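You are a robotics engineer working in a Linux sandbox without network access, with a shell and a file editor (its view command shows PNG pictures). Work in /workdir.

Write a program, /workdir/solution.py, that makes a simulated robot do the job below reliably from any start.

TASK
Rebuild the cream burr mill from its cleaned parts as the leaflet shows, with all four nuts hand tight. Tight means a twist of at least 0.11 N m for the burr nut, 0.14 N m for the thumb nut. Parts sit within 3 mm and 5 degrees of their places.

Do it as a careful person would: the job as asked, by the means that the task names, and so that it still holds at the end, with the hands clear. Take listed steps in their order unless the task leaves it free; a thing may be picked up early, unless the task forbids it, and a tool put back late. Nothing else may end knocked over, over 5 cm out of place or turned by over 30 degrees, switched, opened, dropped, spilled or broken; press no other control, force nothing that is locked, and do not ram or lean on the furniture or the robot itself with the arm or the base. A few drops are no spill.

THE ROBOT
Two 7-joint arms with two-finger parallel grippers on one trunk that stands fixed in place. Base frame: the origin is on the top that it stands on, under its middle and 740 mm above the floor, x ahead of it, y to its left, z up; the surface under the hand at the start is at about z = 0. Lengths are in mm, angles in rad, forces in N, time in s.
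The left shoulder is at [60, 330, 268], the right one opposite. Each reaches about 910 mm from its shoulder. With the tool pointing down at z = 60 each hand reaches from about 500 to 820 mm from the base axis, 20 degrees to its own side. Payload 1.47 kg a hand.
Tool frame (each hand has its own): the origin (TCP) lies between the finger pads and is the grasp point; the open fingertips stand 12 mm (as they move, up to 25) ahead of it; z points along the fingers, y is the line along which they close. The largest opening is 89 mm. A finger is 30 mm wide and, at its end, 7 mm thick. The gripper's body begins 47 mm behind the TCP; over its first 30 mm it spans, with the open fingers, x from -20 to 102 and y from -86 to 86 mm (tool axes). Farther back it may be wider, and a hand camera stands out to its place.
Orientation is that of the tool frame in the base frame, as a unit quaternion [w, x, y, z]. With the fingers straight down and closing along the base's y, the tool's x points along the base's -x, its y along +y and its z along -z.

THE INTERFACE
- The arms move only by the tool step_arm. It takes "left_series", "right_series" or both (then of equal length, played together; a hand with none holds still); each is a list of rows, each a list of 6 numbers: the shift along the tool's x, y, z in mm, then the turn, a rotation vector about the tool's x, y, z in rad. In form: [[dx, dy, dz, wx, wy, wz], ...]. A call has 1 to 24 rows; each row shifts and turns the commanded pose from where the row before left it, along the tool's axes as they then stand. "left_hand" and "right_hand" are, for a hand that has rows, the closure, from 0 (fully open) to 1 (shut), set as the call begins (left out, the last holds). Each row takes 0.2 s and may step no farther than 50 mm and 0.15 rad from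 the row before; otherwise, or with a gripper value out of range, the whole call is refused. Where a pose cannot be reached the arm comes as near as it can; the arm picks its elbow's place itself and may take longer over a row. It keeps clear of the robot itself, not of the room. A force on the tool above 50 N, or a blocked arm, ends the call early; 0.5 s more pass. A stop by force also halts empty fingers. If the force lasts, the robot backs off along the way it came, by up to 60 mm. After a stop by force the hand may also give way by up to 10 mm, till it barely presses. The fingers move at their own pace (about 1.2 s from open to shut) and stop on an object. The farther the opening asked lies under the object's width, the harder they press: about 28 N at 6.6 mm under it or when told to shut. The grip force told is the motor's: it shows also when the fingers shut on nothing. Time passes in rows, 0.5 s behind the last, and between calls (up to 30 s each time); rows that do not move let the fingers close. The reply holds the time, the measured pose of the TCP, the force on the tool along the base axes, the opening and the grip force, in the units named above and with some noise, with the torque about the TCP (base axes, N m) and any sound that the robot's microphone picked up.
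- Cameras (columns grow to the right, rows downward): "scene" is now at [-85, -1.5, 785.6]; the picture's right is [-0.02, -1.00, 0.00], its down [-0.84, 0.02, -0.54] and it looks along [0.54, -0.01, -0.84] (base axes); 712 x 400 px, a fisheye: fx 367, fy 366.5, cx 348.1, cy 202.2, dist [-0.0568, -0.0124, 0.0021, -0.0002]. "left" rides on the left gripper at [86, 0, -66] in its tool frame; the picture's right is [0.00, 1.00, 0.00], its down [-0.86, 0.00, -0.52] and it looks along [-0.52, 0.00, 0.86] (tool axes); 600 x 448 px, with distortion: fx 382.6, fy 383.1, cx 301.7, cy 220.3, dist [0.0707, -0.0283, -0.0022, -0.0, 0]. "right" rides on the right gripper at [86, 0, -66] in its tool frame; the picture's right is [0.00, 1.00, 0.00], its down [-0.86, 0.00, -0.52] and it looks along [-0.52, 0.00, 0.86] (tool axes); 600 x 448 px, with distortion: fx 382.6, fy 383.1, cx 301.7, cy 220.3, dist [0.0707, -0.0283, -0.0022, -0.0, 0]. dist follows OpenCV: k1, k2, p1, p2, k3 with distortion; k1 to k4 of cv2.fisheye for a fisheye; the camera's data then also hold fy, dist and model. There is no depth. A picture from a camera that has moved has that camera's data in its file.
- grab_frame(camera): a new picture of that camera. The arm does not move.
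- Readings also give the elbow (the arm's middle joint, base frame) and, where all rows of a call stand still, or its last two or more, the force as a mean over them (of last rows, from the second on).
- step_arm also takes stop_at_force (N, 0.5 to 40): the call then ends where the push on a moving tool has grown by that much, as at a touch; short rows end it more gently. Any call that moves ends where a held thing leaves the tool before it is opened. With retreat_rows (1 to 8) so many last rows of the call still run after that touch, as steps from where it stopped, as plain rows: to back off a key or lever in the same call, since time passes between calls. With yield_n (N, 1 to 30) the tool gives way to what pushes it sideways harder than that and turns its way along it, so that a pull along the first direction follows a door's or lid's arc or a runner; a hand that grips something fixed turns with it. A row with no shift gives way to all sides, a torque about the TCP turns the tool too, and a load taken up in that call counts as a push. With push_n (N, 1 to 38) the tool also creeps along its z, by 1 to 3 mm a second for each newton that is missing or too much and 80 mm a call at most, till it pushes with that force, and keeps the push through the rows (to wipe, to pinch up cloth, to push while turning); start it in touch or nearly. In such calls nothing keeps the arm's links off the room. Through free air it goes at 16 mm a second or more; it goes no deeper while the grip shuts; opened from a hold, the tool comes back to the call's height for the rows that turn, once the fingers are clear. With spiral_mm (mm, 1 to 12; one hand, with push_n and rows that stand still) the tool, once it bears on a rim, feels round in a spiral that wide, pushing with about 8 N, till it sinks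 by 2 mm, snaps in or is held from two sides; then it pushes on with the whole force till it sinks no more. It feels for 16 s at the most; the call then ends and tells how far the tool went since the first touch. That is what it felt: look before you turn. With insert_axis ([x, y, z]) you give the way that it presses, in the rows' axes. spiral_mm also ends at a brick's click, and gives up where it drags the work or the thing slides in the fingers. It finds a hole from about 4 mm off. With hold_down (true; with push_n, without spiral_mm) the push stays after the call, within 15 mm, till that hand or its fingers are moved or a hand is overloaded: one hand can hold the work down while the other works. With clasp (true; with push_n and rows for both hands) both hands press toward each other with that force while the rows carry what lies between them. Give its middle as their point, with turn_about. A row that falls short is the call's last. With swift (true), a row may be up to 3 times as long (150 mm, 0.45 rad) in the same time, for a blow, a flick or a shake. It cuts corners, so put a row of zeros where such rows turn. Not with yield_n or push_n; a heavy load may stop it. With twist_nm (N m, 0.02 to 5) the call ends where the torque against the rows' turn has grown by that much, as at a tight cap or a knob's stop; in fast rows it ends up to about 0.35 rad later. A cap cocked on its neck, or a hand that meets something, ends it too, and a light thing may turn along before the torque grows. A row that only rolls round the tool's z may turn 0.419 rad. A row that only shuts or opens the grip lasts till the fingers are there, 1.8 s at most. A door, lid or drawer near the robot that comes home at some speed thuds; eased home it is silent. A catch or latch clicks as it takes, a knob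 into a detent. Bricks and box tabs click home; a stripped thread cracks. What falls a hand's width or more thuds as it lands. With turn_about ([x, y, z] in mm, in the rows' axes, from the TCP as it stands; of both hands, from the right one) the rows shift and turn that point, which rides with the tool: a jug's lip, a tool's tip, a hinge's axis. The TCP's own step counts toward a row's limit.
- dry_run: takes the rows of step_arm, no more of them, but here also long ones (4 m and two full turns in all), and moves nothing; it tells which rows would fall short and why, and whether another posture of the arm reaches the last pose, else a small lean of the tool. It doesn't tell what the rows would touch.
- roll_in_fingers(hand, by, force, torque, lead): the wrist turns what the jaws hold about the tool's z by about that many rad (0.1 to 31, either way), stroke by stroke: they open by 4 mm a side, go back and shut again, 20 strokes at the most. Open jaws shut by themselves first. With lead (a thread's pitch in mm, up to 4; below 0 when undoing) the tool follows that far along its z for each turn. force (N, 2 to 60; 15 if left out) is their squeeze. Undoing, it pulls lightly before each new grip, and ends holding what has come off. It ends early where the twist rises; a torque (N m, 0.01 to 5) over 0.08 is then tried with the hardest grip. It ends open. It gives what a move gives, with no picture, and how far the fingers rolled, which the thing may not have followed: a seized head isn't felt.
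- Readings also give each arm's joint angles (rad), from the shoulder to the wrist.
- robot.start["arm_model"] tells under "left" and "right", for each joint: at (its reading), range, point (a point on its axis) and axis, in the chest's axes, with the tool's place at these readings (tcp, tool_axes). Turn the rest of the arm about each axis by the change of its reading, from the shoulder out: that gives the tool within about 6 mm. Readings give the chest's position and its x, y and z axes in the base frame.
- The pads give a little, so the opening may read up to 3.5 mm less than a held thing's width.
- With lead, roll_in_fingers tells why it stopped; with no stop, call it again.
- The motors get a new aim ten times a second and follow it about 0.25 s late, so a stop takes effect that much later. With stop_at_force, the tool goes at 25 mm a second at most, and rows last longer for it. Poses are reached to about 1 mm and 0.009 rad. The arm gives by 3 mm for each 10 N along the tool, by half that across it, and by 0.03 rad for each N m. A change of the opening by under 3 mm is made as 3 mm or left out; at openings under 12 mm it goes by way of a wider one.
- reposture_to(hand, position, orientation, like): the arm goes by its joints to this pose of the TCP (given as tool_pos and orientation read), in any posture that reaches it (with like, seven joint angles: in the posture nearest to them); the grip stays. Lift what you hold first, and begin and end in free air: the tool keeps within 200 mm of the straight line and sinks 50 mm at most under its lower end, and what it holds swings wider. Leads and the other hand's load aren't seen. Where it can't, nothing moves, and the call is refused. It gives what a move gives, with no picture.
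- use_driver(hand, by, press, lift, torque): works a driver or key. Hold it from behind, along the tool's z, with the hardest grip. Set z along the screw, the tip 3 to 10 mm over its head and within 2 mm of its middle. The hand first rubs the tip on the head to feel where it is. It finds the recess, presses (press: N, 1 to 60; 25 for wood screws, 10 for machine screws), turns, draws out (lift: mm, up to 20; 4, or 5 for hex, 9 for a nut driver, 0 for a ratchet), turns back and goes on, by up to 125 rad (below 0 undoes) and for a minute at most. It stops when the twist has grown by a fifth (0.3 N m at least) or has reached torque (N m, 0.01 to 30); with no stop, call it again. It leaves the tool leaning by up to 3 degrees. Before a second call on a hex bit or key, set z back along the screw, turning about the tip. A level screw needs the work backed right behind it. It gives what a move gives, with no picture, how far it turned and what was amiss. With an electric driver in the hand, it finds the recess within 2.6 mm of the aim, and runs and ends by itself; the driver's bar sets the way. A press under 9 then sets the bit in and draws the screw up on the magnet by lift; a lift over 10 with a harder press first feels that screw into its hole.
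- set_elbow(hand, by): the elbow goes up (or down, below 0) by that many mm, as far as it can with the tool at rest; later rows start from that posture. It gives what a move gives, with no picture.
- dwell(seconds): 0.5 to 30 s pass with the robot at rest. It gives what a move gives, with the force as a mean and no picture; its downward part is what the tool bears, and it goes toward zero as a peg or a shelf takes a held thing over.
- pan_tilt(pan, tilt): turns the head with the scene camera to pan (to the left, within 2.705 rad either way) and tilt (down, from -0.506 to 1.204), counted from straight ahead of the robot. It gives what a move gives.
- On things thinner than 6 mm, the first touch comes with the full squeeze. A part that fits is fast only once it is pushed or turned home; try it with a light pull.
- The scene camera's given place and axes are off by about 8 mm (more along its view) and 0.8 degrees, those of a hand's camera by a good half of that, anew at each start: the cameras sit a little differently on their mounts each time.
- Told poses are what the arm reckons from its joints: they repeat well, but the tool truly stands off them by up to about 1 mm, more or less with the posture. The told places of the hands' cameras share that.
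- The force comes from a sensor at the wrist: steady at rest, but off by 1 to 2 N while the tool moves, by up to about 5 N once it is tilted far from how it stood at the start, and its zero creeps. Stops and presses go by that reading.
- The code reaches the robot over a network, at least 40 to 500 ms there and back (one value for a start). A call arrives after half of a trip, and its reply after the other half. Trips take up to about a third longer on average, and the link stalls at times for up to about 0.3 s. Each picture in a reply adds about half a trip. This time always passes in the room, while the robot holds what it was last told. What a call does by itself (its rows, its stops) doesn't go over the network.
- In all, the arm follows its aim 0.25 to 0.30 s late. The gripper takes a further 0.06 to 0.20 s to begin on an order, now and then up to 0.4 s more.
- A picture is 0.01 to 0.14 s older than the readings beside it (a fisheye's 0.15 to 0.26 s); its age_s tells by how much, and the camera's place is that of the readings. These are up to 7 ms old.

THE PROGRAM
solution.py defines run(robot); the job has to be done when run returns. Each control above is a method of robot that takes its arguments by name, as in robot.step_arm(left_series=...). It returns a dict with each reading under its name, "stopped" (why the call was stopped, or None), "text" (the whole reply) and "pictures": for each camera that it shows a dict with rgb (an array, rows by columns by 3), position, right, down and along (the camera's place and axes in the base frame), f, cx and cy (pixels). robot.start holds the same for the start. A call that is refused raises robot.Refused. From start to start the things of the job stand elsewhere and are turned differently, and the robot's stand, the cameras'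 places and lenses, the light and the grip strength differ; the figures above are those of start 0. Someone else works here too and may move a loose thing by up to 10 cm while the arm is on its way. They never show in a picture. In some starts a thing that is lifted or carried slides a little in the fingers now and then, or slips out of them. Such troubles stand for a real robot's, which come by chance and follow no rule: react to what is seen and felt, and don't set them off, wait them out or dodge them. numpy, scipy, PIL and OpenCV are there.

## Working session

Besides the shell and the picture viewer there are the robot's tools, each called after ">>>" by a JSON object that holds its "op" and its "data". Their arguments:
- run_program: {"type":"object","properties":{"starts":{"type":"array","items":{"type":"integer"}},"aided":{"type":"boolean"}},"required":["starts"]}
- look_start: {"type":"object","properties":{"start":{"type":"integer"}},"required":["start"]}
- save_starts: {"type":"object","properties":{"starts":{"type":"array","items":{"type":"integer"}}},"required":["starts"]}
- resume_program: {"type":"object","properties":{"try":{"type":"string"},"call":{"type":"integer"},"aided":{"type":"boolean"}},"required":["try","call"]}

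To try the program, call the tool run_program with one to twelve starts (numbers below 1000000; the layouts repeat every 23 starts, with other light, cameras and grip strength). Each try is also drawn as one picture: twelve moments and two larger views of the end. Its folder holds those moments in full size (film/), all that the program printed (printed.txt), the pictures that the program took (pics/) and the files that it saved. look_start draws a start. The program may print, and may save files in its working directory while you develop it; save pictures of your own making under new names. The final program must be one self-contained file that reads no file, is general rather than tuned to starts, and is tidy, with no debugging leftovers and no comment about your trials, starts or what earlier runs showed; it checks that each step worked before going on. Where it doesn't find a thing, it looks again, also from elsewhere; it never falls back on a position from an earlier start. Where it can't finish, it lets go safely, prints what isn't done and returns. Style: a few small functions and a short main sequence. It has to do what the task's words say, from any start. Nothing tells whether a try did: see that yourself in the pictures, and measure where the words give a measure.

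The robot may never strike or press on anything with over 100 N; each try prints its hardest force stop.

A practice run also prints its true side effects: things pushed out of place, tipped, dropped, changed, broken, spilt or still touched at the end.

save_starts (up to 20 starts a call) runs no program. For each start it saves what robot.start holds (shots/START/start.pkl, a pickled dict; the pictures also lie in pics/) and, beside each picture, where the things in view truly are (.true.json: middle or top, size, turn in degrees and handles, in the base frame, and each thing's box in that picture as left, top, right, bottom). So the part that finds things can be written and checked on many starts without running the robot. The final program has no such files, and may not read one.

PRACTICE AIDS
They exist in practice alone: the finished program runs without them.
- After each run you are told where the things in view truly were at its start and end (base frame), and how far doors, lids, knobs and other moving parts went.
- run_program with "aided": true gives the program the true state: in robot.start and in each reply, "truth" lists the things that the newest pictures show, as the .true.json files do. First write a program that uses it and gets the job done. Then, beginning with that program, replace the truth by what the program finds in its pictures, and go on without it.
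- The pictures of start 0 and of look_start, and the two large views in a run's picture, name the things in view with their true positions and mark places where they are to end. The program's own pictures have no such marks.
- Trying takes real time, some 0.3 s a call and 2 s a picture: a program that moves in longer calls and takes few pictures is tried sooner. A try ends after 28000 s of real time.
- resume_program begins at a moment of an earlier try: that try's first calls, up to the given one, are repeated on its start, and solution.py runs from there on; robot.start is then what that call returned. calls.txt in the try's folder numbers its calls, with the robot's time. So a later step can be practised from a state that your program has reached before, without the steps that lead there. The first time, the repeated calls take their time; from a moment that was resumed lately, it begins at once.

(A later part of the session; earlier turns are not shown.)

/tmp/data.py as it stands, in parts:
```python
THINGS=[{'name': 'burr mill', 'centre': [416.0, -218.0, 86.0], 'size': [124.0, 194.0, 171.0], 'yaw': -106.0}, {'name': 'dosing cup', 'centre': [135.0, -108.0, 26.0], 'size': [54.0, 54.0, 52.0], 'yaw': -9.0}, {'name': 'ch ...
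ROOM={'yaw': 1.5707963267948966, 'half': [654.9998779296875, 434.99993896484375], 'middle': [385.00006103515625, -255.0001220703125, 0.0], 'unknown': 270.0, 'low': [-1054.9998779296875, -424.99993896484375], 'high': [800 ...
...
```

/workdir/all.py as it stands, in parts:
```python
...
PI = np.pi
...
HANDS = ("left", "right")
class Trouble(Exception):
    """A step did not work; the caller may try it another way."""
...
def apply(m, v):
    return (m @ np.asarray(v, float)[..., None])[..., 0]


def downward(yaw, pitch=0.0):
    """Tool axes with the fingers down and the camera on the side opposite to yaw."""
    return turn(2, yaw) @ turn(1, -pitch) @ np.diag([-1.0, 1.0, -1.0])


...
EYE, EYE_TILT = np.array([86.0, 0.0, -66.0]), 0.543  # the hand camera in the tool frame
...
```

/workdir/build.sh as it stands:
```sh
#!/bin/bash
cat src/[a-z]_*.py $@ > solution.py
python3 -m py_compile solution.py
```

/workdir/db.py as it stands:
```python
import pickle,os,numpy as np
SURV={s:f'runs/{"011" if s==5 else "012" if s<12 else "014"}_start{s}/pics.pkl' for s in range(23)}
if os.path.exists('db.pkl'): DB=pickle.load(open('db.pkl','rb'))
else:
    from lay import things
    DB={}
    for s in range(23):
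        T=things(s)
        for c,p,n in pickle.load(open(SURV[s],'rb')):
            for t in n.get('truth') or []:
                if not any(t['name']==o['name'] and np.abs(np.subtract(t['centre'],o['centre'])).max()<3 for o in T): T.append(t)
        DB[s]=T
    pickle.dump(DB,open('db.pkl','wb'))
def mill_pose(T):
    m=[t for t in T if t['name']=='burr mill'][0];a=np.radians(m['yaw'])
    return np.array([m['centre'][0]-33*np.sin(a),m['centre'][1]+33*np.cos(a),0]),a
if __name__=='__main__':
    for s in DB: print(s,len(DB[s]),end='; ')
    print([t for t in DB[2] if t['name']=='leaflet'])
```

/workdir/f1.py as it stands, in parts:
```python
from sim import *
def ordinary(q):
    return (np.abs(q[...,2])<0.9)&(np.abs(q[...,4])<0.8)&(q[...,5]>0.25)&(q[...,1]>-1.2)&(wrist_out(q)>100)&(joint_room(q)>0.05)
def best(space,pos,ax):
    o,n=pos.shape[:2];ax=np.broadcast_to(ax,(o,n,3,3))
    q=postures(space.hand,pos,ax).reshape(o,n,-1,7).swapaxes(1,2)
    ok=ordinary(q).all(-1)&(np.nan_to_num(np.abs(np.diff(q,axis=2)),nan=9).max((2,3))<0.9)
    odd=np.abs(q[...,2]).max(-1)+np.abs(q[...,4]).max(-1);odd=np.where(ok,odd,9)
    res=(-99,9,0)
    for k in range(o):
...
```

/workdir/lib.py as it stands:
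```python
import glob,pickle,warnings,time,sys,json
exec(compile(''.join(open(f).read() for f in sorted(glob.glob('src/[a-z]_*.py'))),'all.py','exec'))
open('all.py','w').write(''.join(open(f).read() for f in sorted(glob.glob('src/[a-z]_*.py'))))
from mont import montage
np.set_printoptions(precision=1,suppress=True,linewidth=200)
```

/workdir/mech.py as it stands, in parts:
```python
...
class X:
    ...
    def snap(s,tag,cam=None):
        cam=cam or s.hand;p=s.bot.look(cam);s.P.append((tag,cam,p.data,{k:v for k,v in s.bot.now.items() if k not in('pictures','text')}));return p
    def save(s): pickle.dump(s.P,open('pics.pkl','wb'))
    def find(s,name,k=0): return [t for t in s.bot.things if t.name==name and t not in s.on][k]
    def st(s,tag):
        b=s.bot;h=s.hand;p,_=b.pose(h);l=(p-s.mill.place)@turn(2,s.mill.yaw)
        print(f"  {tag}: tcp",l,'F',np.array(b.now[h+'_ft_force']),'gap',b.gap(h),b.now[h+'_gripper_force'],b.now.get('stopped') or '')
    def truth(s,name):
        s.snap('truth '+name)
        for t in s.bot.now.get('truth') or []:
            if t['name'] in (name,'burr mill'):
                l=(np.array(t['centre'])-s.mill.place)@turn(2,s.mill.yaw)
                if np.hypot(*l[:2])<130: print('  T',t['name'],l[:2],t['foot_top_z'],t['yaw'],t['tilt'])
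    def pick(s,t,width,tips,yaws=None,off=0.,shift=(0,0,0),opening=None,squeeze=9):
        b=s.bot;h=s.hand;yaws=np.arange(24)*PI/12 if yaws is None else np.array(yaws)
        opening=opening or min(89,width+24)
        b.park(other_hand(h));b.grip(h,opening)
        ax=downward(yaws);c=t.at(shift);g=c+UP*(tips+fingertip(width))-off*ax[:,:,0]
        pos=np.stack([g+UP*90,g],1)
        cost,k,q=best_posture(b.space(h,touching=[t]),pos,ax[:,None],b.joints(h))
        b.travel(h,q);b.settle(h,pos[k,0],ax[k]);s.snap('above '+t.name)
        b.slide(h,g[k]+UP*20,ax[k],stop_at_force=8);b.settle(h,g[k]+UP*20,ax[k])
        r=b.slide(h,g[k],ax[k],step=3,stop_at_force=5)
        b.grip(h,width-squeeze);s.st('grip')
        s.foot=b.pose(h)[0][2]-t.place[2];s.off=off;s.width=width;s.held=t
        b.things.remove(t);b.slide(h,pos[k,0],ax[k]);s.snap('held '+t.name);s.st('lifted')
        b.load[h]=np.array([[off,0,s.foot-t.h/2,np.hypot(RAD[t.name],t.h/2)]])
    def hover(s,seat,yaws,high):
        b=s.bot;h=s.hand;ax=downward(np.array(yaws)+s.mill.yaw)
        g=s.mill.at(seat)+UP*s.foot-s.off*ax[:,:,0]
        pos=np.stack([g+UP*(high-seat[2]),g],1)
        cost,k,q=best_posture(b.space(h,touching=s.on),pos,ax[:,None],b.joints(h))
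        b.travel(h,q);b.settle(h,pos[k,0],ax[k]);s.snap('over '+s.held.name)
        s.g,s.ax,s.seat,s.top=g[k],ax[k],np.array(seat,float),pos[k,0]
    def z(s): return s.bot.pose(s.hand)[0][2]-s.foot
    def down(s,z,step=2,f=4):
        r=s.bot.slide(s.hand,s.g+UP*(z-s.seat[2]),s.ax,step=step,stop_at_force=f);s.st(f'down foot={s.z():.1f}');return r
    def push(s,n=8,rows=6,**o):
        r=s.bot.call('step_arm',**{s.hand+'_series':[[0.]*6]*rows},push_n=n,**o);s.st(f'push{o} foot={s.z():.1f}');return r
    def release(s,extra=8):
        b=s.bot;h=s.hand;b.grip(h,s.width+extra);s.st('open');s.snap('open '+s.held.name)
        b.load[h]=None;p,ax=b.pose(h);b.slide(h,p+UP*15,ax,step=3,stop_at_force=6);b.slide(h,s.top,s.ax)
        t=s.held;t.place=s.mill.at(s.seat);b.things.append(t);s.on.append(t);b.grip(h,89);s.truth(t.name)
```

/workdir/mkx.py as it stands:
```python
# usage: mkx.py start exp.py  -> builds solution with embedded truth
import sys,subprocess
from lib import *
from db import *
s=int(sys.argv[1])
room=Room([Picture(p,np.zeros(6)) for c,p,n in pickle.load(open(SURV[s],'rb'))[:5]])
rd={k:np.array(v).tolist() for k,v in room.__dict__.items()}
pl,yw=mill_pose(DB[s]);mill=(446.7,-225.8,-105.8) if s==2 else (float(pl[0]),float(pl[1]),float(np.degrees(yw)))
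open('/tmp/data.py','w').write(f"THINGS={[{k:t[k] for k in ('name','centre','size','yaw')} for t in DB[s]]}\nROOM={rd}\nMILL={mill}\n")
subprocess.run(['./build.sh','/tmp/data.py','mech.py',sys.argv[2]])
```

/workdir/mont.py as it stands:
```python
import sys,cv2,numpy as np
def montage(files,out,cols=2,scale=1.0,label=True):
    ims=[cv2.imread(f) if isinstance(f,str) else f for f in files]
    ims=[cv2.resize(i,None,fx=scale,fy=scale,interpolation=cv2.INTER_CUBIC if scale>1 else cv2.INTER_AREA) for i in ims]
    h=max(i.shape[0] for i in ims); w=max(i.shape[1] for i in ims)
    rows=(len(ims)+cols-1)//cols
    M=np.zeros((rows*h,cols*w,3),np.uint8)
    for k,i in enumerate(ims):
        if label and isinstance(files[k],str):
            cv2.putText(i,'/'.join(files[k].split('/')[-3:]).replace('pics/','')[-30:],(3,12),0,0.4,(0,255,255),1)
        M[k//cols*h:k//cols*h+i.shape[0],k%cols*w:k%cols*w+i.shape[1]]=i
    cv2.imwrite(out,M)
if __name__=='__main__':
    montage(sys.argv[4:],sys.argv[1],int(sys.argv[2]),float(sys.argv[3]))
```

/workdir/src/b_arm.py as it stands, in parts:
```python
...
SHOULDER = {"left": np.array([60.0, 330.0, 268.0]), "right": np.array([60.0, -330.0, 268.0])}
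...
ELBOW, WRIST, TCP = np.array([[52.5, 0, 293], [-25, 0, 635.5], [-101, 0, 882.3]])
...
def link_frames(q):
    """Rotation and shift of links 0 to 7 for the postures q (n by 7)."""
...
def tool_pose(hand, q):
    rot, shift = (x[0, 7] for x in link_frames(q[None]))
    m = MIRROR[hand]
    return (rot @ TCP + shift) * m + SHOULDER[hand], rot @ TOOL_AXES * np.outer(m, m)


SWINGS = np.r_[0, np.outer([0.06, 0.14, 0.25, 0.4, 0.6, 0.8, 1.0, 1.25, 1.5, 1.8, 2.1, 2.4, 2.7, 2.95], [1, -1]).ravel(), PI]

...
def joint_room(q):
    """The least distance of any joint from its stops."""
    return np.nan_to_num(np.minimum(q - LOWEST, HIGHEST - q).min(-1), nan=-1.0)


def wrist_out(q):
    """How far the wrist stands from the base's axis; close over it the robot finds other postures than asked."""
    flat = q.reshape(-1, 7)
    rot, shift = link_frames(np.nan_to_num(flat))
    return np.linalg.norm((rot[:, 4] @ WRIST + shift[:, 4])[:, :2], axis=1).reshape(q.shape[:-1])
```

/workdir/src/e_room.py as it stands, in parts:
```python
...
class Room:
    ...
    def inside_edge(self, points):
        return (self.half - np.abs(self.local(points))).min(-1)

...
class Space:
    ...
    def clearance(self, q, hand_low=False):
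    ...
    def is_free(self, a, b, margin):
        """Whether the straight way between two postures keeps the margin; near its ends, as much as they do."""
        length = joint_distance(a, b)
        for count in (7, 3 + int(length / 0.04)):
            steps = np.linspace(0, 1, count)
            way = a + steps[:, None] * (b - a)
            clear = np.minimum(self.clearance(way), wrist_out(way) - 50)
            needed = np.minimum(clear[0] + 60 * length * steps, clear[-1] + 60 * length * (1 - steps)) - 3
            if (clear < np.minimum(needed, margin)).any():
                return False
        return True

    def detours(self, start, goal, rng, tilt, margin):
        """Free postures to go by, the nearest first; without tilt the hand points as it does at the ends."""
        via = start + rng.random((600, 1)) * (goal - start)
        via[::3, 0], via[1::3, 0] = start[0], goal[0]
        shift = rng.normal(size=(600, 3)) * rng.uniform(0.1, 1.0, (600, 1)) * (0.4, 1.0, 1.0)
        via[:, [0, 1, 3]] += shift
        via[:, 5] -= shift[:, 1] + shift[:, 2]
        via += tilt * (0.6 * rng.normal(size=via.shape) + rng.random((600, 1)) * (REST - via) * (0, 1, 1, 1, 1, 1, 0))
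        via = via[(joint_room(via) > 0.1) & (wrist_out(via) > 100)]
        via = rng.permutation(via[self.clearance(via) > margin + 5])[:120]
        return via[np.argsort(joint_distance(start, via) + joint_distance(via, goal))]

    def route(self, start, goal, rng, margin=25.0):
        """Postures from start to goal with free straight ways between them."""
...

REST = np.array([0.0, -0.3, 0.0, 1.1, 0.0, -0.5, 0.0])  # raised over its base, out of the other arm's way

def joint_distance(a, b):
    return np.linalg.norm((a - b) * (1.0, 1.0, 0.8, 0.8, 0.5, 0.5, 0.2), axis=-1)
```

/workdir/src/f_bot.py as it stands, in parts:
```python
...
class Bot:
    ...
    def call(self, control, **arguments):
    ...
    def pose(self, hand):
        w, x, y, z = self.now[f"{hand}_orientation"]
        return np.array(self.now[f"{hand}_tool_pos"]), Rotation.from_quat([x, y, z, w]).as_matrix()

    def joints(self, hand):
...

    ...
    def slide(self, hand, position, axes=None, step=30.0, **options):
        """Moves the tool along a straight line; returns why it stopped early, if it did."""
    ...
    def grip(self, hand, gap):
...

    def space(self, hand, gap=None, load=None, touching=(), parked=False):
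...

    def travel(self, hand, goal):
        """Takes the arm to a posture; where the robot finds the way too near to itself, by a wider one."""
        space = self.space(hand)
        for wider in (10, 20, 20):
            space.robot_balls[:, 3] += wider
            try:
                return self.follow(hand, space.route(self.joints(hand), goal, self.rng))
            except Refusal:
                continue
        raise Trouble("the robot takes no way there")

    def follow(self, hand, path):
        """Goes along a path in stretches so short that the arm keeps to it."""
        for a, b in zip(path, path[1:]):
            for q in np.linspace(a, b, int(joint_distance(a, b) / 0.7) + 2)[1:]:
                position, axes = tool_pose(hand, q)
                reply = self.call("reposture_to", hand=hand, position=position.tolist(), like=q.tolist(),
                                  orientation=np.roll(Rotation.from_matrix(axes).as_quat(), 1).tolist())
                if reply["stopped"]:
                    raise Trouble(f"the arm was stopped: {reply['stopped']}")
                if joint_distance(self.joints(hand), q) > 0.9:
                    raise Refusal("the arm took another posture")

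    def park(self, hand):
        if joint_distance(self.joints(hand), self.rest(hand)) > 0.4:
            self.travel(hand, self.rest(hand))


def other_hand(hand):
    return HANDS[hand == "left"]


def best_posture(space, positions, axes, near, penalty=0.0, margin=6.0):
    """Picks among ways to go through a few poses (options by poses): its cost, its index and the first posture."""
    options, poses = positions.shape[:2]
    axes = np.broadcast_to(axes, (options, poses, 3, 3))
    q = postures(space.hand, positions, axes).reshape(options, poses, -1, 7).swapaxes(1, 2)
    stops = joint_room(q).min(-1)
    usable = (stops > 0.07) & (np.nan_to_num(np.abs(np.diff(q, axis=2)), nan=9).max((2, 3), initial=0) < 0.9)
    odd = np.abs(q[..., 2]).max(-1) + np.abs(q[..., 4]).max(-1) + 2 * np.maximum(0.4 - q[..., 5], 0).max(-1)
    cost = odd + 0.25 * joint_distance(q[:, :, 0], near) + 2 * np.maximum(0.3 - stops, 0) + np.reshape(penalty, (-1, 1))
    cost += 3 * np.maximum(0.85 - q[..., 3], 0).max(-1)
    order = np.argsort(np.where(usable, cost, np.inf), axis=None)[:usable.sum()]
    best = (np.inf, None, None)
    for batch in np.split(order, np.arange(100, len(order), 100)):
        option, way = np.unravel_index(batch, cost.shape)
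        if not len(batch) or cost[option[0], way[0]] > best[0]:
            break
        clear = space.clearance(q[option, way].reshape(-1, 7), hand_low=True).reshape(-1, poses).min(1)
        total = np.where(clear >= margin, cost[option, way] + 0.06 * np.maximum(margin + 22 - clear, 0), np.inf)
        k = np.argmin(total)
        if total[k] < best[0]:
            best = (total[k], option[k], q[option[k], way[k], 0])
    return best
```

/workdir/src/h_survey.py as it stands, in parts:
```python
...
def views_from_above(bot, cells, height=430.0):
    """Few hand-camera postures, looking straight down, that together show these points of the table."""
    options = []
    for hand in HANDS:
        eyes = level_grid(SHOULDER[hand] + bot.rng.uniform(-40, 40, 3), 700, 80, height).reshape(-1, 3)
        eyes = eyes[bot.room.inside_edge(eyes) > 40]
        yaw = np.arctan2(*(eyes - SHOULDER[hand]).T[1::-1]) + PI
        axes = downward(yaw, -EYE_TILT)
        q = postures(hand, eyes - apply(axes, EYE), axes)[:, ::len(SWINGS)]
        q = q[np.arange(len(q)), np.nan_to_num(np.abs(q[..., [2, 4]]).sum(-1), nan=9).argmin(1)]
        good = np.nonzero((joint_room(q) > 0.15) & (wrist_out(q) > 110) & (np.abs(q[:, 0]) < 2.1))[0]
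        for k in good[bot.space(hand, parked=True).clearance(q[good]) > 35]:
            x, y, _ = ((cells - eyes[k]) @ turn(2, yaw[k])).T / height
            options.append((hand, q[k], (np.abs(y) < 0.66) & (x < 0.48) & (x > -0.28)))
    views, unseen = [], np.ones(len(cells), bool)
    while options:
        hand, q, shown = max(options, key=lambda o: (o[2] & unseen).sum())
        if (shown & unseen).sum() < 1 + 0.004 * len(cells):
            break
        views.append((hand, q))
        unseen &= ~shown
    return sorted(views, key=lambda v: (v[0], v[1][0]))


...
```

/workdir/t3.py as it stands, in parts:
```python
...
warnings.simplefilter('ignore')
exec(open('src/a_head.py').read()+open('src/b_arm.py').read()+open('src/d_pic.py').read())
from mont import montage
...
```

```bash
cd /workdir && python3 - <<'E'
s=open('src/b_arm.py').read()
s=s.replace('''SWINGS = np.r_[0, np.outer([0.06, 0.14, 0.25, 0.4, 0.6, 0.8, 1.0, 1.25, 1.5, 1.8, 2.1, 2.4, 2.7, 2.95], [1, -1]).ravel(), PI]''','''SWINGS = np.r_[0, np.outer([0.05, 0.1, 0.17, 0.25, 0.35, 0.5, 0.7], [1, -1]).ravel()]''')
a=s.index('def wrist_out')
s=s[:a]+'''def ordinary(q):
    """Whether postures have the elbow up and the wrist bent the usual way, clear of the joints' stops."""
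    with np.errstate(invalid="ignore"):
        return ((joint_room(q) > 0.05) & (np.abs(q[..., 2]) < 0.9) & (np.abs(q[..., 4]) < 0.8)
                & (q[..., 1] > -1.2) & (q[..., 5] > 0.25))


'''
open('src/b_arm.py','w').write(s)
s=open('src/e_room.py').read()
s=s.replace("clear = np.minimum(self.clearance(way), wrist_out(way) - 50)","clear = self.clearance(way)")
s=s.replace("via = via[(joint_room(via) > 0.1) & (wrist_out(via) > 100)]","via = via[ordinary(via)]")
s=s.replace("via += tilt * (0.6 * rng.normal(size=via.shape) + rng.random((600, 1)) * (REST - via) * (0, 1, 1, 1, 1, 1, 0))","via += tilt * (0.5 * rng.normal(size=via.shape) * (1, 1, 0.3, 1, 0.3, 1, 1)\n                       + rng.random((600, 1)) * (REST - via) * (0, 1, 1, 1, 1, 1, 0))")
s=s.replace("REST = np.array([0.0, -0.3, 0.0, 1.1, 0.0, -0.5, 0.0])","REST = np.array([0.0, -0.45, 0.0, 1.1, 0.0, 0.6, 0.0])")
open('src/e_room.py','w').write(s)
s=open('src/h_survey.py').read()
s=s.replace("(joint_room(q) > 0.15) & (wrist_out(q) > 110) & (np.abs(q[:, 0]) < 2.1)","ordinary(q) & (np.abs(q[:, 0]) < 2.1)")
open('src/h_survey.py','w').write(s)
s=open('src/f_bot.py').read()
a=s.index('    def travel(');b=s.index('    def park(')
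s=s[:a]+'''    def travel(self, hand, goal):
        """Takes the arm to a posture, by a new way whenever its elbow has strayed from the planned one."""
        for _ in range(6):
            if self.follow(hand, in_rows(hand, self.space(hand).route(self.joints(hand), goal, self.rng))):
                return
        raise Trouble("the arm does not keep to its way")

    def follow(self, hand, way):
        for part in np.array_split(way, len(way) // 13 + 1):
            poses = [self.pose(hand)] + [tool_pose(hand, q) for q in part]
            rows = [np.r_[(to - at) @ axes, Rotation.from_matrix(axes.T @ turned).as_rotvec()].tolist()
                    for (at, axes), (to, turned) in zip(poses, poses[1:])]
            stopped = self.call("step_arm", **{f"{hand}_series": rows})["stopped"]
            if stopped:
                raise Trouble(f"the arm was {stopped}")
            self.drift(hand, part[-1])
            if joint_distance(self.joints(hand), part[-1]) > 0.9:
                return False
        return True

    def drift(self, hand, q):
        pass

'''+s[b:]
s=s.replace('''def best_posture(''','''def in_rows(hand, path):
    """Postures along a path, a row's step of the tool apart."""
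    fine = np.vstack([np.linspace(a, b, 60) for a, b in zip(path, path[1:])])
    rot, shift = (x[:, 7] for x in link_frames(fine))
    moves = np.linalg.norm(np.diff(rot @ TCP + shift, axis=0), axis=1) / 40
    turns = Rotation.from_matrix(rot[1:] @ rot[:-1].swapaxes(1, 2)).magnitude() / 0.12
    done = np.r_[0, np.cumsum(np.maximum(moves, turns) + 1e-6)]
    marks = np.linspace(0, done[-1], int(done[-1]) + 2)[1:]
    return np.stack([np.interp(marks, done, joint) for joint in fine.T], 1)


def best_posture(''')
s=s.replace("usable = (stops > 0.07) & (np.nan_to_num","usable = ordinary(q).all(-1) & (np.nan_to_num")
s=s.replace(" + 2 * np.maximum(0.4 - q[..., 5], 0).max(-1)","")
open('src/f_bot.py','w').write(s)
E
cat > y3.py <<'E'
def run(robot):
    x=X(robot,THINGS,MILL_,ROOM);b=x.bot;D=[];b.room.unknown=80
    b.drift=lambda h,q:D.append((h,q,b.joints(h),b.pose(h)[0],b.now['text'][-300:]))
    rng=np.random.default_rng(int(np.abs(robot.start['pictures']['scene']['position']).sum()*10)+int(robot.start['pictures']['left']['rgb'].sum()))
    bad=0
    for h in HANDS:
        b.park(other_hand(h));b.grip(h,45)
        for n in range(30):
            r=rng.uniform(100,200) if n%3==0 else rng.uniform(200,660);a=rng.uniform(-2,2)
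            p=SHOULDER[h]*(1,1,0)+(r*np.cos(a),r*np.sin(a),rng.uniform(130,260))
            if b.room.inside_edge(p)<30: continue
            ax=downward(np.arange(12)*PI/6,rng.choice([0.4,-0.4]) if n%3==0 else 0);pos=np.tile(p,(12,1,1))
            cost,k,q=best_posture(b.space(h),pos,ax[:,None],b.joints(h),penalty=rng.random(12),margin=15)
            if k is None: continue
            try: b.travel(h,q);D.append(None)
            except Trouble as e:
                bad+=1;print(e)
                if 'stopped' in str(e): break
    print(len(D),bad)
    pickle.dump(D,open('rep.pkl','wb'))
E
sed -i 's/\\nMILL={mill}/\\nMILL_={mill}/' mkx.py; python3 mkx.py 2 y3.py
```

```text
(no output)
```

>>> {"op": "run_program", "data": {"starts": [2,25], "aided": true}}

```text
start 2: the program ran to its end; ended at 257 s after 95 calls; force stops 0; side effects: none; picture: runs/018_start2/film.png
truly, at the start (base frame, mm): burr mill middle [416.0, -218.0, 86.0], turned -106.0 degrees; dosing cup middle [135.0, -108.0, 26.0], turned -9.0 degrees; chute middle [544.0, -63.0, 17.0], turned 77.0 degrees; sweeper wheel middle [317.0, -91.0, 7.0], turned -90.0 degrees; cone burr middle [184.0, -222.0, 10.0], turned 46.0 degrees; burr carrier middle [354.0, -415.0, 8.0], turned 48.0 degrees; spacer middle [448.0, -506.0, 8.0], turned 155.0 degrees; bean tube middle [422.0, 234.0, 35.0], turned -76.0 degrees; bean tube stopper middle [328.0, 176.0, 15.0], turned 106.0 degrees; burr nut middle [177.0, 42.0, 9.0], turned 14.0 degrees; thumb nut middle [374.0, -593.0, 13.0], turned 116.0 degrees; thumb nut middle [363.0, -646.0, 13.0], turned 77.0 degrees; leaflet middle [583.0, -607.0, 133.0], turned -93.0 degrees
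truly, at the end (base frame, mm): burr mill middle [416.0, -218.0, 86.0], turned -106.0 degrees; dosing cup middle [135.0, -108.0, 26.0], turned -9.0 degrees; chute middle [544.0, -63.0, 17.0], turned 77.0 degrees; sweeper wheel middle [317.0, -91.0, 7.0], turned -90.0 degrees; cone burr middle [184.0, -222.0, 10.0], turned 46.0 degrees; burr carrier middle [354.0, -415.0, 8.0], turned 48.0 degrees; ring burr middle [232.0, -391.0, 11.0], turned 110.0 degrees; bean tube middle [422.0, 234.0, 35.0], turned -76.0 degrees; bean tube stopper middle [328.0, 176.0, 15.0], turned 106.0 degrees; burr nut middle [177.0, 42.0, 9.0], turned 14.0 degrees; thumb nut middle [374.0, -593.0, 13.0], turned 116.0 degrees; thumb nut middle [363.0, -646.0, 13.0], turned 77.0 degrees
the arm was stopped in row 4 (left hand): the arm was blocked (forearm on something outside); the commanded pose is now the measured one
the arm does not keep to its way
the arm does not keep to its way
the arm does not keep to its way
the arm does not keep to its way
116 5

start 25: the program ran to its end; ended at 237 s after 110 calls; force stops 0; side effects: none; picture: runs/018_start25/film.png
truly, at the start (base frame, mm): burr mill middle [416.0, -218.0, 86.0], turned -106.0 degrees; dosing cup middle [135.0, -108.0, 26.0], turned -9.0 degrees; chute middle [544.0, -63.0, 17.0], turned 77.0 degrees; sweeper wheel middle [317.0, -91.0, 7.0], turned -90.0 degrees; cone burr middle [184.0, -222.0, 10.0], turned 46.0 degrees; burr carrier middle [354.0, -415.0, 8.0], turned 48.0 degrees; ring burr middle [232.0, -391.0, 11.0], turned 110.0 degrees; spacer middle [448.0, -506.0, 8.0], turned 155.0 degrees; spacer middle [168.0, -386.0, 8.0], turned -153.0 degrees; spacer middle [175.0, -603.0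, 8.0], turned -117.0 degrees; bean tube middle [422.0, 234.0, 35.0], turned -76.0 degrees; bean tube stopper middle [328.0, 176.0, 15.0], turned 106.0 degrees; burr nut middle [177.0, 42.0, 9.0], turned 14.0 degrees; thumb nut middle [180.0, -692.0, 13.0], turned 106.0 degrees; thumb nut middle [374.0, -593.0, 13.0], turned 116.0 degrees; thumb nut middle [363.0, -646.0, 13.0], turned 77.0 degrees
truly, at the end (base frame, mm): burr mill middle [416.0, -218.0, 86.0], turned -106.0 degrees; dosing cup middle [135.0, -108.0, 26.0], turned -9.0 degrees; chute middle [544.0, -63.0, 17.0], turned 77.0 degrees; sweeper wheel middle [317.0, -91.0, 7.0], turned -90.0 degrees; cone burr middle [184.0, -222.0, 10.0], turned 46.0 degrees; burr carrier middle [354.0, -415.0, 8.0], turned 48.0 degrees; bean tube middle [422.0, 234.0, 35.0], turned -76.0 degrees; bean tube stopper middle [328.0, 176.0, 15.0], turned 106.0 degrees; burr nut middle [177.0, 42.0, 9.0], turned 14.0 degrees
the arm was stopped in row 8 (left hand): the arm was blocked (forearm on something outside); the commanded pose is now the measured one
the arm does not keep to its way
the arm does not keep to its way
the arm does not keep to its way
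the arm does not keep to its way
the arm does not keep to its way
the arm does not keep to its way
the arm does not keep to its way
129 8
```

```bash
cd /workdir && cat > r1.py <<'E'
from lib import *
np.set_printoptions(precision=2)
D=pickle.load(open(f'runs/018_start2/rep.pkl','rb'))
for d in D[:64]:
    if d is None: print('--');continue
    h,q,q1,p,t=d;print(h[0],q,q1,np.linalg.norm(tool_pose(h,q)[0]-p).round(1))
E
python3 r1.py
```

```text
r [-0.64 -0.51  0.37  1.85  0.19  1.15  1.72] [-0.74 -0.52  0.43  1.84  0.24  1.17  1.68] 0.5
r [-0.24 -0.48  0.2   1.5   0.1   0.9   0.92] [-0.44 -0.51  0.29  1.51  0.27  0.9   0.81] 1.7
r [ 0.23 -0.45  0.    1.1   0.    0.6   0.  ] [-0.04 -0.45  0.09  1.08  0.27  0.62 -0.13] 1.1
l [ 0.85  0.09  0.11  1.79 -0.02  1.26 -1.39] [ 0.7   0.09  0.26  1.79 -0.04  1.26 -1.38] 0.4
l [ 1.15 -0.04 -0.    2.1  -0.    1.08 -0.42] [ 0.8  -0.04  0.35  2.1   0.02  1.08 -0.43] 0.2
--
l [ 1.8  -0.56  0.03  2.13 -0.22  1.78  1.5 ] [ 0.87 -0.77  0.61  2.14  0.1   1.75  1.03] 0.7
l [ 0.9  -0.51  0.16  2.41 -0.17  1.43  1.95] [ 0.33 -0.63  0.62  2.42  0.07  1.41  1.69] 0.7
l [ 1.93 -0.65 -0.05  2.39 -0.29  1.69  2.39] [ 0.77 -0.98  0.72  2.4   0.18  1.64  1.7 ] 0.5
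l [ 1.08 -0.03  0.22  1.21 -0.12  2.12  2.21] [ 0.29 -0.06  0.94  1.22 -0.07  2.11  2.16] 1.8
l [ 1.07 -0.34  0.56  0.86 -0.17  2.82  2.31] [ 0.55 -0.47  0.64  0.86 -0.14  2.79  1.87] 2.1
l [ 2.11 -0.13  0.61  0.87 -0.16  2.59  2.29] [ 0.92 -0.52  0.86  0.86  0.23  2.61  1.62] 1.6
l [ 1.04 -0.43  0.29  0.65  0.14  1.81  0.67] [ 1.23 -0.42  0.33  0.67 -0.07  1.8   0.75] 1.9
l [ 1.06 -0.45  0.    1.1   0.    0.6   0.  ] [ 1.33 -0.46 -0.09  1.09 -0.28  0.62  0.13] 0.9
r [-0.47 -0.61  0.05  1.7   0.14  0.97 -0.15] [-0.3  -0.61 -0.02  1.7   0.02  0.96 -0.07] 0.9
r [-0.84 -0.75  0.02  2.23  0.03  1.27 -0.18] [-0.56 -0.76 -0.14  2.23 -0.15  1.28 -0.01] 1.4
r [-1.26 -0.9  -0.02  2.82 -0.1   1.61 -0.21] [-0.87 -0.96 -0.34  2.81 -0.27  1.67  0.06] 0.5
--
r [ 0.14 -0.21 -0.14  2.13 -0.11  1.37  0.5 ] [-0.31 -0.22  0.27  2.13 -0.03  1.36  0.42] 1.3
r [ 0.79  0.28 -0.    1.68  0.    1.18  0.79] [ 0.19  0.36  0.71  1.67 -0.24  1.21  0.96] 0.8
--
r [-0.55 -0.07  0.37  2.08 -0.06  1.34  0.74] [-0.37 -0.06  0.19  2.08 -0.07  1.33  0.74] 2.2
r [-1.52 -0.65 -0.05  2.79  0.18  1.35  0.47] [-1.1  -0.74 -0.45  2.8  -0.05  1.34  0.72] 2.8
--
r [-0.47 -0.75 -0.36  2.82 -0.04  1.28  0.08] [-0.53 -0.74 -0.31  2.82 -0.01  1.28  0.05] 0.5
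r [ 0.15 -0.77 -0.27  2.84 -0.03  1.22 -0.54] [ 0.05 -0.75 -0.17  2.84  0.04  1.22 -0.61] 0.7
r [ 0.77 -0.79 -0.17  2.87 -0.02  1.16 -1.17] [ 0.63 -0.78 -0.03  2.87  0.08  1.16 -1.26] 0.6
r [ 1.33 -0.8  -0.09  2.89 -0.01  1.11 -1.73] [ 1.17 -0.8   0.07  2.89  0.12  1.11 -1.84] 0.8
r [ 1.86 -0.8   0.    2.85  0.    1.1  -2.33] [ 1.68 -0.81  0.17  2.84  0.14  1.1  -2.46] 1.4
--
r [ 1.3  -0.65  0.12  2.18  0.1   1.61 -1.44] [ 1.19 -0.66  0.19  2.17  0.14  1.62 -1.5 ] 1.6
r [ 1.29 -0.1   0.06  1.89  0.05  1.35 -0.08] [ 0.85 -0.11  0.48  1.89  0.1   1.35 -0.11] 0.3
r [ 1.35  0.57 -0.    1.54  0.    1.03  1.35] [ 1.1   0.59  0.32  1.53 -0.2   1.05  1.47] 0.8
--
r [ 1.09  0.15  0.17  1.96 -0.09  1.17  0.03] [ 0.77  0.16  0.51  1.97 -0.15  1.17  0.07] 1.0
r [ 1.08 -0.3   0.02  2.41  0.02  1.3  -1.45] [ 0.74 -0.33  0.34  2.41  0.11  1.3  -1.54] 0.4
r [ 1.08 -0.69 -0.11  2.78  0.11  1.41 -2.7 ] [ 0.96 -0.69  0.    2.78  0.16  1.42 -2.75] 0.6
--
r [ 1.13 -0.58  0.    2.7   0.1   1.27 -1.28] [ 0.7  -0.62  0.39  2.69  0.3   1.31 -1.49] 0.7
r [ 1.28 -0.49  0.    2.63  0.05  1.13  0.07] [ 0.47 -0.67  0.73  2.6   0.47  1.25 -0.32] 1.0
r [ 1.43 -0.4   0.    2.55  0.    0.99  1.43] [ 0.23 -0.84  1.04  2.5   0.74  1.26  0.8 ] 0.6
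r [ 1.43 -0.4   0.    2.55  0.    0.99  1.43] [ 0.23 -0.85  1.03  2.5   0.74  1.27  0.8 ] 0.4
r [ 1.43 -0.4   0.    2.55  0.    0.99  1.43] [ 0.23 -0.85  1.04  2.5   0.74  1.27  0.81] 0.6
r [ 1.43 -0.4   0.    2.55  0.    0.99  1.43] [ 0.24 -0.83  1.03  2.49  0.73  1.26  0.81] 0.5
r [ 1.43 -0.4   0.    2.55  0.    0.99  1.43] [ 0.24 -0.84  1.03  2.5   0.74  1.26  0.8 ] 0.9
r [ 0.24 -0.01  0.45  1.76  0.32  1.29  1.07] [-0.29 -0.02  0.97  1.77  0.33  1.29  1.07] 1.6
r [ 0.24  0.64 -0.    1.19  0.    1.31  1.28] [-0.1   0.7   0.55  1.18 -0.35  1.36  1.45] 1.1
--
r [-0.74 -0.11  0.31  1.88 -0.24  1.6   0.78] [-0.67 -0.12  0.24  1.89 -0.24  1.59  0.79] 2.9
r [-1.74 -1.   -0.02  2.85 -0.08  1.69 -0.17] [-1.23 -1.09 -0.43  2.83 -0.3   1.77  0.21] 2.3
--
r [-0.1  -0.87  0.    2.89 -0.    1.12  1.47] [-0.61 -0.97  0.48  2.87  0.42  1.22  1.1 ] 1.0
--
r [-0.25 -0.57  0.    2.75  0.    0.96  0.8 ] [-0.63 -0.6   0.36  2.74  0.26  0.99  0.57] 0.8
--
r [ 0.4  -0.83 -0.05  2.78  0.11  1.57  0.36] [-0.07 -0.89  0.36  2.77  0.31  1.64  0.06] 1.7
--
r [ 0.36 -0.18 -0.    2.25 -0.    1.07 -0.69] [ 0.02 -0.18  0.32  2.25  0.07  1.07 -0.74] 1.5
--
r [ 0.59 -0.82 -0.02  2.64  0.    1.72  0.05] [ 0.07 -0.9   0.37  2.63  0.18  1.76 -0.28] 1.3
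--
r [ 0.39 -0.43  0.2   2.26  0.09  1.49 -1.03] [ 0.3  -0.43  0.27  2.26  0.12  1.5  -1.06] 0.9
r [ 0.76  0.1  -0.    1.85  0.    1.19 -1.86] [ 0.44  0.1   0.33  1.85 -0.03  1.2  -1.83] 1.1
--
```

```bash
cd /workdir
python3 - <<'E'
s=open('src/b_arm.py').read()
a=s.index('def ordinary')
s=s[:a]+'''def wrist_out(q):
    """How far the wrist stands from the base's axis."""
    rot, shift = link_frames(np.nan_to_num(q.reshape(-1, 7)))
    return np.linalg.norm((rot[:, 4] @ WRIST + shift[:, 4])[:, :2], axis=1).reshape(q.shape[:-1])


def ordinary(q):
    """Whether postures have the elbow up and the wrist bent the usual way; in others the robot picks its own."""
    return ((joint_room(q) > 0.05) & (np.abs(q[..., 2]) < 0.9) & (np.abs(q[..., 4]) < 0.8)
            & (q[..., 1] > -1.2) & (q[..., 5] > 0.25) & (wrist_out(q) > 100))


'''
open('src/b_arm.py','w').write(s)
s=open('src/e_room.py').read()
s=s.replace("clear = self.clearance(way)","clear = np.minimum(self.clearance(way), wrist_out(way) - 50)")
open('src/e_room.py','w').write(s)
s=open('src/f_bot.py').read()
a=s.index('    def travel(');b=s.index('    def park(')
s=s[:a]+'''    def travel(self, hand, goal):
        """Takes the arm to a posture, in stretches so short that it keeps to the planned way."""
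        path = self.space(hand).route(self.joints(hand), goal, self.rng)
        for a, b in zip(path, path[1:]):
            for q in np.linspace(a, b, int(joint_distance(a, b) / 0.7) + 2)[1:]:
                position, axes = tool_pose(hand, q)
                try:
                    stopped = self.call("reposture_to", hand=hand, position=position.tolist(), like=q.tolist(),
                                        orientation=np.roll(Rotation.from_matrix(axes).as_quat(), 1).tolist())["stopped"]
                except Refusal:
                    stopped = any(self.slide(hand, *tool_pose(hand, between), stop_at_force=10)
                                  for between in np.linspace(self.joints(hand), q, 5)[1:])
                if stopped or joint_distance(self.joints(hand), q) > 0.9:
                    raise Trouble("the arm did not keep to its way")

'''+s[b:]
a=s.index('def in_rows');b=s.index('def best_posture')
s=s[:a]+s[b:]
open('src/f_bot.py','w').write(s)
s=open('mech.py').read()
s=s.replace("""        b=s.bot;h=s.hand;yaws=""","""        b=s.bot;s.hand=h=s.hand_for(t);yaws=""")
s=s.replace("""    def pick(""","""    def hand_for(s,t): return min(HANDS,key=lambda h:abs(np.hypot(*(t.place-SHOULDER[h])[:2])-430))
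    def side(s,tag,az=None):
        b=s.bot;o=other_hand(s.hand);c=s.mill.at((0,0,150))
        yaws=np.arange(24)*PI/12;ax=downward(yaws,0.75);look=apply(ax,[-0.52,0,0.86]);pos=(c-230*look-apply(ax,EYE))[:,None]
        cost,k,q=best_posture(b.space(o),pos,ax[:,None],b.joints(o),margin=20)
        if k is None: print('no side view');return
        b.travel(o,q);s.snap('side '+tag,o)
    def pick(""")
open('mech.py','w').write(s)
E
cat > y1.py <<'E'
ALL=np.arange(24)*PI/12
def tail(r): return ' | '.join(l for l in r['text'].split('\n') if not l.startswith(('left_','right_','chest','head','clock')))
def insert(x,entry,seat):
    x.down(entry+4,step=5,f=5);r=x.down(max(entry-10,seat-3),step=1)
    if r and x.z()>seat+2.5: print('   ',tail(x.push(8,spiral_mm=4))[-170:])
    elif not r: x.down(seat-3)
def run(robot):
    x=X(robot,THINGS,MILL_,ROOM);b=x.bot
    try:
        print('CUP');x.pick(x.find('dosing cup'),54,36)
        x.hover((0,-93.5,14),[PI/2],150);insert(x,18,14);x.release()
        print('CHUTE');t=x.find('chute');x.pick(t,22,12,yaws=[t.yaw+PI/2],shift=(0,-3.5,0),opening=50)
        x.hover((0,-86,68),[PI/2],150);x.down(112,step=5);x.snap('chute before')
        p,ax=b.pose(x.hand);b.slide(x.hand,p-ax[:,0]*10,ax,step=0.5,stop_at_force=3);x.st('face')
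        x.g[:2]=b.pose(x.hand)[0][:2]+0.7*ax[:2,0];x.down(110);x.down(60,step=1.5);x.snap('chute in');x.release()
        print('SWEEPER');x.pick(x.find('sweeper wheel'),17.5,8.5,opening=36)
        x.hover((0,0,124.6),ALL,195);insert(x,171,124.6);x.release(6)
        print('CONE');x.pick(x.find('cone burr'),32,4)
        x.hover((0,0,138.6),ALL,195);insert(x,171,138.6);x.release(6)
        print('NUT');x.pick(x.find('burr nut'),20.7,6)
        x.hover((0,0,158.6),ALL,195);x.down(175,step=5,f=5);r=x.down(160,step=1)
        x.snap('nut on');x.truth('burr nut')
    except Trouble as e: print('TROUBLE',e)
    x.save()
E
python3 mkx.py 3 y1.py
```

```text
(no output)
```

>>> {"op": "run_program", "data": {"starts": [3], "aided": true}}

```text
start 3: the program ran to its end; ended at 222 s after 171 calls; force stops 0; side effects: bg nut is still touched; picture: runs/019_start3/film.png
truly, at the start (base frame, mm): burr mill middle [365.0, 142.0, 86.0], turned -87.0 degrees; dosing cup middle [148.0, 52.0, 26.0], turned 135.0 degrees; chute middle [137.0, 205.0, 17.0], turned 161.0 degrees; burr carrier middle [425.0, -86.0, 8.0], turned -59.0 degrees; ring burr middle [430.0, -290.0, 11.0], turned -151.0 degrees; spacer middle [325.0, -300.0, 8.0], turned -16.0 degrees; bean tube middle [314.0, 635.0, 35.0], turned -32.0 degrees; bean tube stopper middle [437.0, 297.0, 15.0], turned -35.0 degrees; burr nut middle [423.0, 555.0, 9.0], turned 60.0 degrees; thumb nut middle [134.0, -55.0, 13.0], turned -128.0 degrees; thumb nut middle [222.0, 1.0, 13.0], turned -174.0 degrees; thumb nut middle [267.0, -175.0, 13.0], turned -108.0 degrees; leaflet middle [658.0, -113.0, 133.0], turned -87.0 degrees
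truly, at the end (base frame, mm): burr mill middle [365.0, 142.0, 86.0], turned -87.0 degrees; dosing cup middle [304.0, 139.0, 40.0], turned 153.0 degrees; chute middle [318.0, 140.0, 92.0], turned -87.0 degrees; sweeper wheel middle [398.0, 144.0, 132.0], turned 3.0 degrees; cone burr middle [398.0, 144.0, 149.0], turned -132.0 degrees; burr carrier middle [425.0, -86.0, 8.0], turned -59.0 degrees; ring burr middle [430.0, -290.0, 11.0], turned -151.0 degrees; spacer middle [158.0, 261.0, 8.0], turned 92.0 degrees; spacer middle [313.0, 290.0, 8.0], turned -168.0 degrees; bean tube middle [314.0, 635.0, 35.0], turned -32.0 degrees; bean tube stopper middle [437.0, 297.0, 15.0], turned -35.0 degrees; burr nut middle [399.0, 144.0, 178.0], turned 3.0 degrees; thumb nut middle [134.0, -55.0, 13.0], turned -128.0 degrees; thumb nut middle [222.0, 1.0, 13.0], turned -174.0 degrees; thumb nut middle [267.0, -175.0, 13.0], turned -108.0 degrees; leaflet middle [658.0, -113.0, 133.0], turned -87.0 degrees
  0.4] gap 18.0 20.8 
  down foot=174.8: tcp [ -0.06   0.25 207.1 ] F [-0.2 -0.3  0.3] gap 18.0 21.0 
  down foot=169.0: tcp [ -0.08  -0.15 201.3 ] F [-0.1 -0.5  0.2] gap 18.0 21.1 stopped in row 9 (left hand): the force on the tool changed by as much as was asked; the commanded pose now lies on the row's line, as far along as the tool got
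  push{'spiral_mm': 4} foot=125.2: tcp [ -0.2   -0.54 157.5 ] F [ 0.1 -0.2  1.2] gap 18.0 20.6 stopped in row 6 (left hand): it sank and bears again, or is held from two sides; the commanded pose is now the measured one
    t since the first touch: [-0.3, 0.3, -32.8] | stopped in row 6 (left hand): it sank and bears again, or is held from two sides; the commanded pose is now the measured one
  open: tcp [ -0.1   -0.55 157.4 ] F [ 0.1 -0.4  0.2] gap 23.1 0.1 
  T burr mill [  0. -33.] [0.0, 171.0] -87.0 0
  T sweeper wheel [-0.27  0.06] [125.0, 139.0] 3.0 0
CONE
  grip: tcp [-321.07 -102.39   27.1 ] F [-0.1 -0.7  0.5] gap 31.3 26.5 
  lifted: tcp [-320.67 -102.31  117.2 ] F [-0.2 -0.3 -0.6] gap 31.3 26.6 
  down foot=174.3: tcp [  0.95   0.4  201.4 ] F [-0.3 -0.6 -0.2] gap 30.8 25.8 
  down foot=174.0: tcp [  0.83   0.1  201.1 ] F [-0.7  0.   0.2] gap 30.8 26.6 stopped in row 4 (left hand): the force on the tool changed by as much as was asked; the commanded pose now lies on the row's line, as far along as the tool got
  push{'spiral_mm': 4} foot=142.6: tcp [ -0.21  -0.74 169.7 ] F [-0.6 -0.1  1. ] gap 30.8 26.0 stopped in row 6 (left hand): it sank and bears again, or is held from two sides; the commanded pose is now the measured one
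    t since the first touch: [-0.9, 0.9, -31.2] | stopped in row 6 (left hand): it sank and bears again, or is held from two sides; the commanded pose is now the measured one
  open: tcp [ -0.11  -0.75 169.6 ] F [-0.3 -0.4  0.5] gap 38.4 0.0 
  T burr mill [  0. -33.] [0.0, 171.0] -87.0 0
  T cone burr [-0.27  0.06] [139.0, 159.0] -132.0 0
NUT
  grip: tcp [-408.81   46.3    30.  ] F [-0.1 -0.5  0.5] gap 20.7 21.8 
  lifted: tcp [-409.32   46.13  120.4 ] F [-0.3 -0.4  0.3] gap 20.7 22.0 
  down foot=174.5: tcp [  0.8  -0.6 204.5] F [-0.1 -0.6  0.4] gap 20.7 21.7 
  down foot=169.6: tcp [  0.24   0.23 199.6 ] F [-0.5 -0.5  0.6] gap 20.7 21.6 stopped in row 9 (left hand): the force on the tool changed by as much as was asked; the commanded pose now lies on the row's line, as far along as the tool got
  T burr mill [  0. -33.] [0.0, 171.0] -87.0 0
  T burr nut [-0.22  1.06] [169.0, 187.0] 3.0 0
```

```bash
cd /workdir && sed -e 's/stopped in row.*force on the tool changed.*/FS/' runs/019_start3/printed.txt | cut -c1-230; tail -3 runs/019_start3/calls.txt
```

```text
CUP
  grip: tcp [  79.53 -254.27   57.2 ] F [-0.4 -0.1  0.2] gap 53.6 26.4 
  lifted: tcp [  78.11 -254.59  147.9 ] F [ 0.1  0.3 -1.1] gap 53.6 26.3 
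  down foot=22.8: tcp [ -1.   -94.03  80.  ] F [-0.1  0.  -1.1] gap 53.6 26.6 
  down foot=14.2: tcp [ -0.07 -93.58  71.4 ] F [ 0.3  0.3 -0.2] gap 53.6 26.6 FS
  open: tcp [  0.03 -93.58  71.3 ] F [ 0.1  0.  -0.5] gap 61.5 0.0 
  T burr mill [  0. -33.] [0.0, 171.0] -87.0 0
  T dosing cup [ -0.2  -94.07] [14.0, 66.0] 153.0 0
CHUTE
  grip: tcp [ -78.3  -256.41   35.4 ] F [-0.2  0.2 -0.4] gap 21.9 22.5 
  lifted: tcp [ -77.98 -256.12  125.9 ] F [-0.5 -0.2 -0.4] gap 21.9 22.4 
  down foot=112.3: tcp [  0.42 -86.09 147.7 ] F [ 0.  -0.3 -0.8] gap 21.9 22.2 
  face: tcp [  0.06 -83.47 147.8 ] F [-1.1  0.  -0.4] gap 21.9 22.2 FS
  down foot=110.4: tcp [  0.05 -83.57 145.8 ] F [-0.3  0.3 -0.5] gap 21.9 22.2 
  down foot=76.0: tcp [  0.03 -83.97 111.4 ] F [-0.3 -0.3  0. ] gap 21.9 21.8 FS
  open: tcp [  0.03 -83.97 111.3 ] F [-0.4 -0.2 -0.5] gap 29.9 0.0 
  T burr mill [  0. -33.] [0.0, 171.0] -87.0 0
  T chute [ -0.46 -80.04] [74.0, 110.0] -87.0 2
SWEEPER
  grip: tcp [-338.05  -27.1    32.3 ] F [ 0.4 -0.7  2.5] gap 18.0 20.9 
  lifted: tcp [-338.09  -27.8   122.7 ] F [ 0.2 -0.5  0.4] gap 18.0 20.8 
  down foot=174.8: tcp [ -0.06   0.25 207.1 ] F [-0.2 -0.3  0.3] gap 18.0 21.0 
  down foot=169.0: tcp [ -0.08  -0.15 201.3 ] F [-0.1 -0.5  0.2] gap 18.0 21.1 FS
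  push{'spiral_mm': 4} foot=125.2: tcp [ -0.2   -0.54 157.5 ] F [ 0.1 -0.2  1.2] gap 18.0 20.6 stopped in row 6 (left hand): it sank and bears again, or is held from two sides; the commanded pose is now the measured one
    t since the first touch: [-0.3, 0.3, -32.8] | stopped in row 6 (left hand): it sank and bears again, or is held from two sides; the commanded pose is now the measured one
  open: tcp [ -0.1   -0.55 157.4 ] F [ 0.1 -0.4  0.2] gap 23.1 0.1 
  T burr mill [  0. -33.] [0.0, 171.0] -87.0 0
  T sweeper wheel [-0.27  0.06] [125.0, 139.0] 3.0 0
CONE
  grip: tcp [-321.07 -102.39   27.1 ] F [-0.1 -0.7  0.5] gap 31.3 26.5 
  lifted: tcp [-320.67 -102.31  117.2 ] F [-0.2 -0.3 -0.6] gap 31.3 26.6 
  down foot=174.3: tcp [  0.95   0.4  201.4 ] F [-0.3 -0.6 -0.2] gap 30.8 25.8 
  down foot=174.0: tcp [  0.83   0.1  201.1 ] F [-0.7  0.   0.2] gap 30.8 26.6 FS
  push{'spiral_mm': 4} foot=142.6: tcp [ -0.21  -0.74 169.7 ] F [-0.6 -0.1  1. ] gap 30.8 26.0 stopped in row 6 (left hand): it sank and bears again, or is held from two sides; the commanded pose is now the measured one
    t since the first touch: [-0.9, 0.9, -31.2] | stopped in row 6 (left hand): it sank and bears again, or is held from two sides; the commanded pose is now the measured one
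  open: tcp [ -0.11  -0.75 169.6 ] F [-0.3 -0.4  0.5] gap 38.4 0.0 
  T burr mill [  0. -33.] [0.0, 171.0] -87.0 0
  T cone burr [-0.27  0.06] [139.0, 159.0] -132.0 0
NUT
  grip: tcp [-408.81   46.3    30.  ] F [-0.1 -0.5  0.5] gap 20.7 21.8 
  lifted: tcp [-409.32   46.13  120.4 ] F [-0.3 -0.4  0.3] gap 20.7 22.0 
  down foot=174.5: tcp [  0.8  -0.6 204.5] F [-0.1 -0.6  0.4] gap 20.7 21.7 
  down foot=169.6: tcp [  0.24   0.23 199.6 ] F [-0.5 -0.5  0.6] gap 20.7 21.6 FS
  T burr mill [  0. -33.] [0.0, 171.0] -87.0 0
  T burr nut [-0.22  1.06] [169.0, 187.0] 3.0 0
169 221.8 s step_arm
170 221.8 s grab_frame
171 222.0 s grab_frame
```

```bash
cd /workdir
cat > y2.py <<'E'
def tail(r): return ' | '.join(l for l in r['text'].split('\n') if not l.startswith(('left_','right_','chest','head','clock')))
def run(robot):
    x=X(robot,THINGS,MILL_,ROOM);b=x.bot;x.hand='left';x.foot=30.0
    b.call('dwell',seconds=0.5)
    print('   ',tail(x.push(8,spiral_mm=3)));x.truth('burr nut')
    for k in range(5):
        r=b.call('roll_in_fingers',hand='left',by=12,force=20,lead=1.25,torque=0.2)
        x.st('roll');print('   ',tail(r),b.joints('left')[6],b.now['left_ft_torque'],b.now['clock']);x.truth('burr nut')
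        print([{k:v for k,v in t.items() if k not in('box','size','name')} for t in b.now['truth'] if t['name']=='burr nut'])
        if 'twist' in r['text'] and 'no stop' not in r['text']: break
    print([k for k in r])
    x.save()
E
python3 mkx.py 3 y2.py
```

```text
(no output)
```

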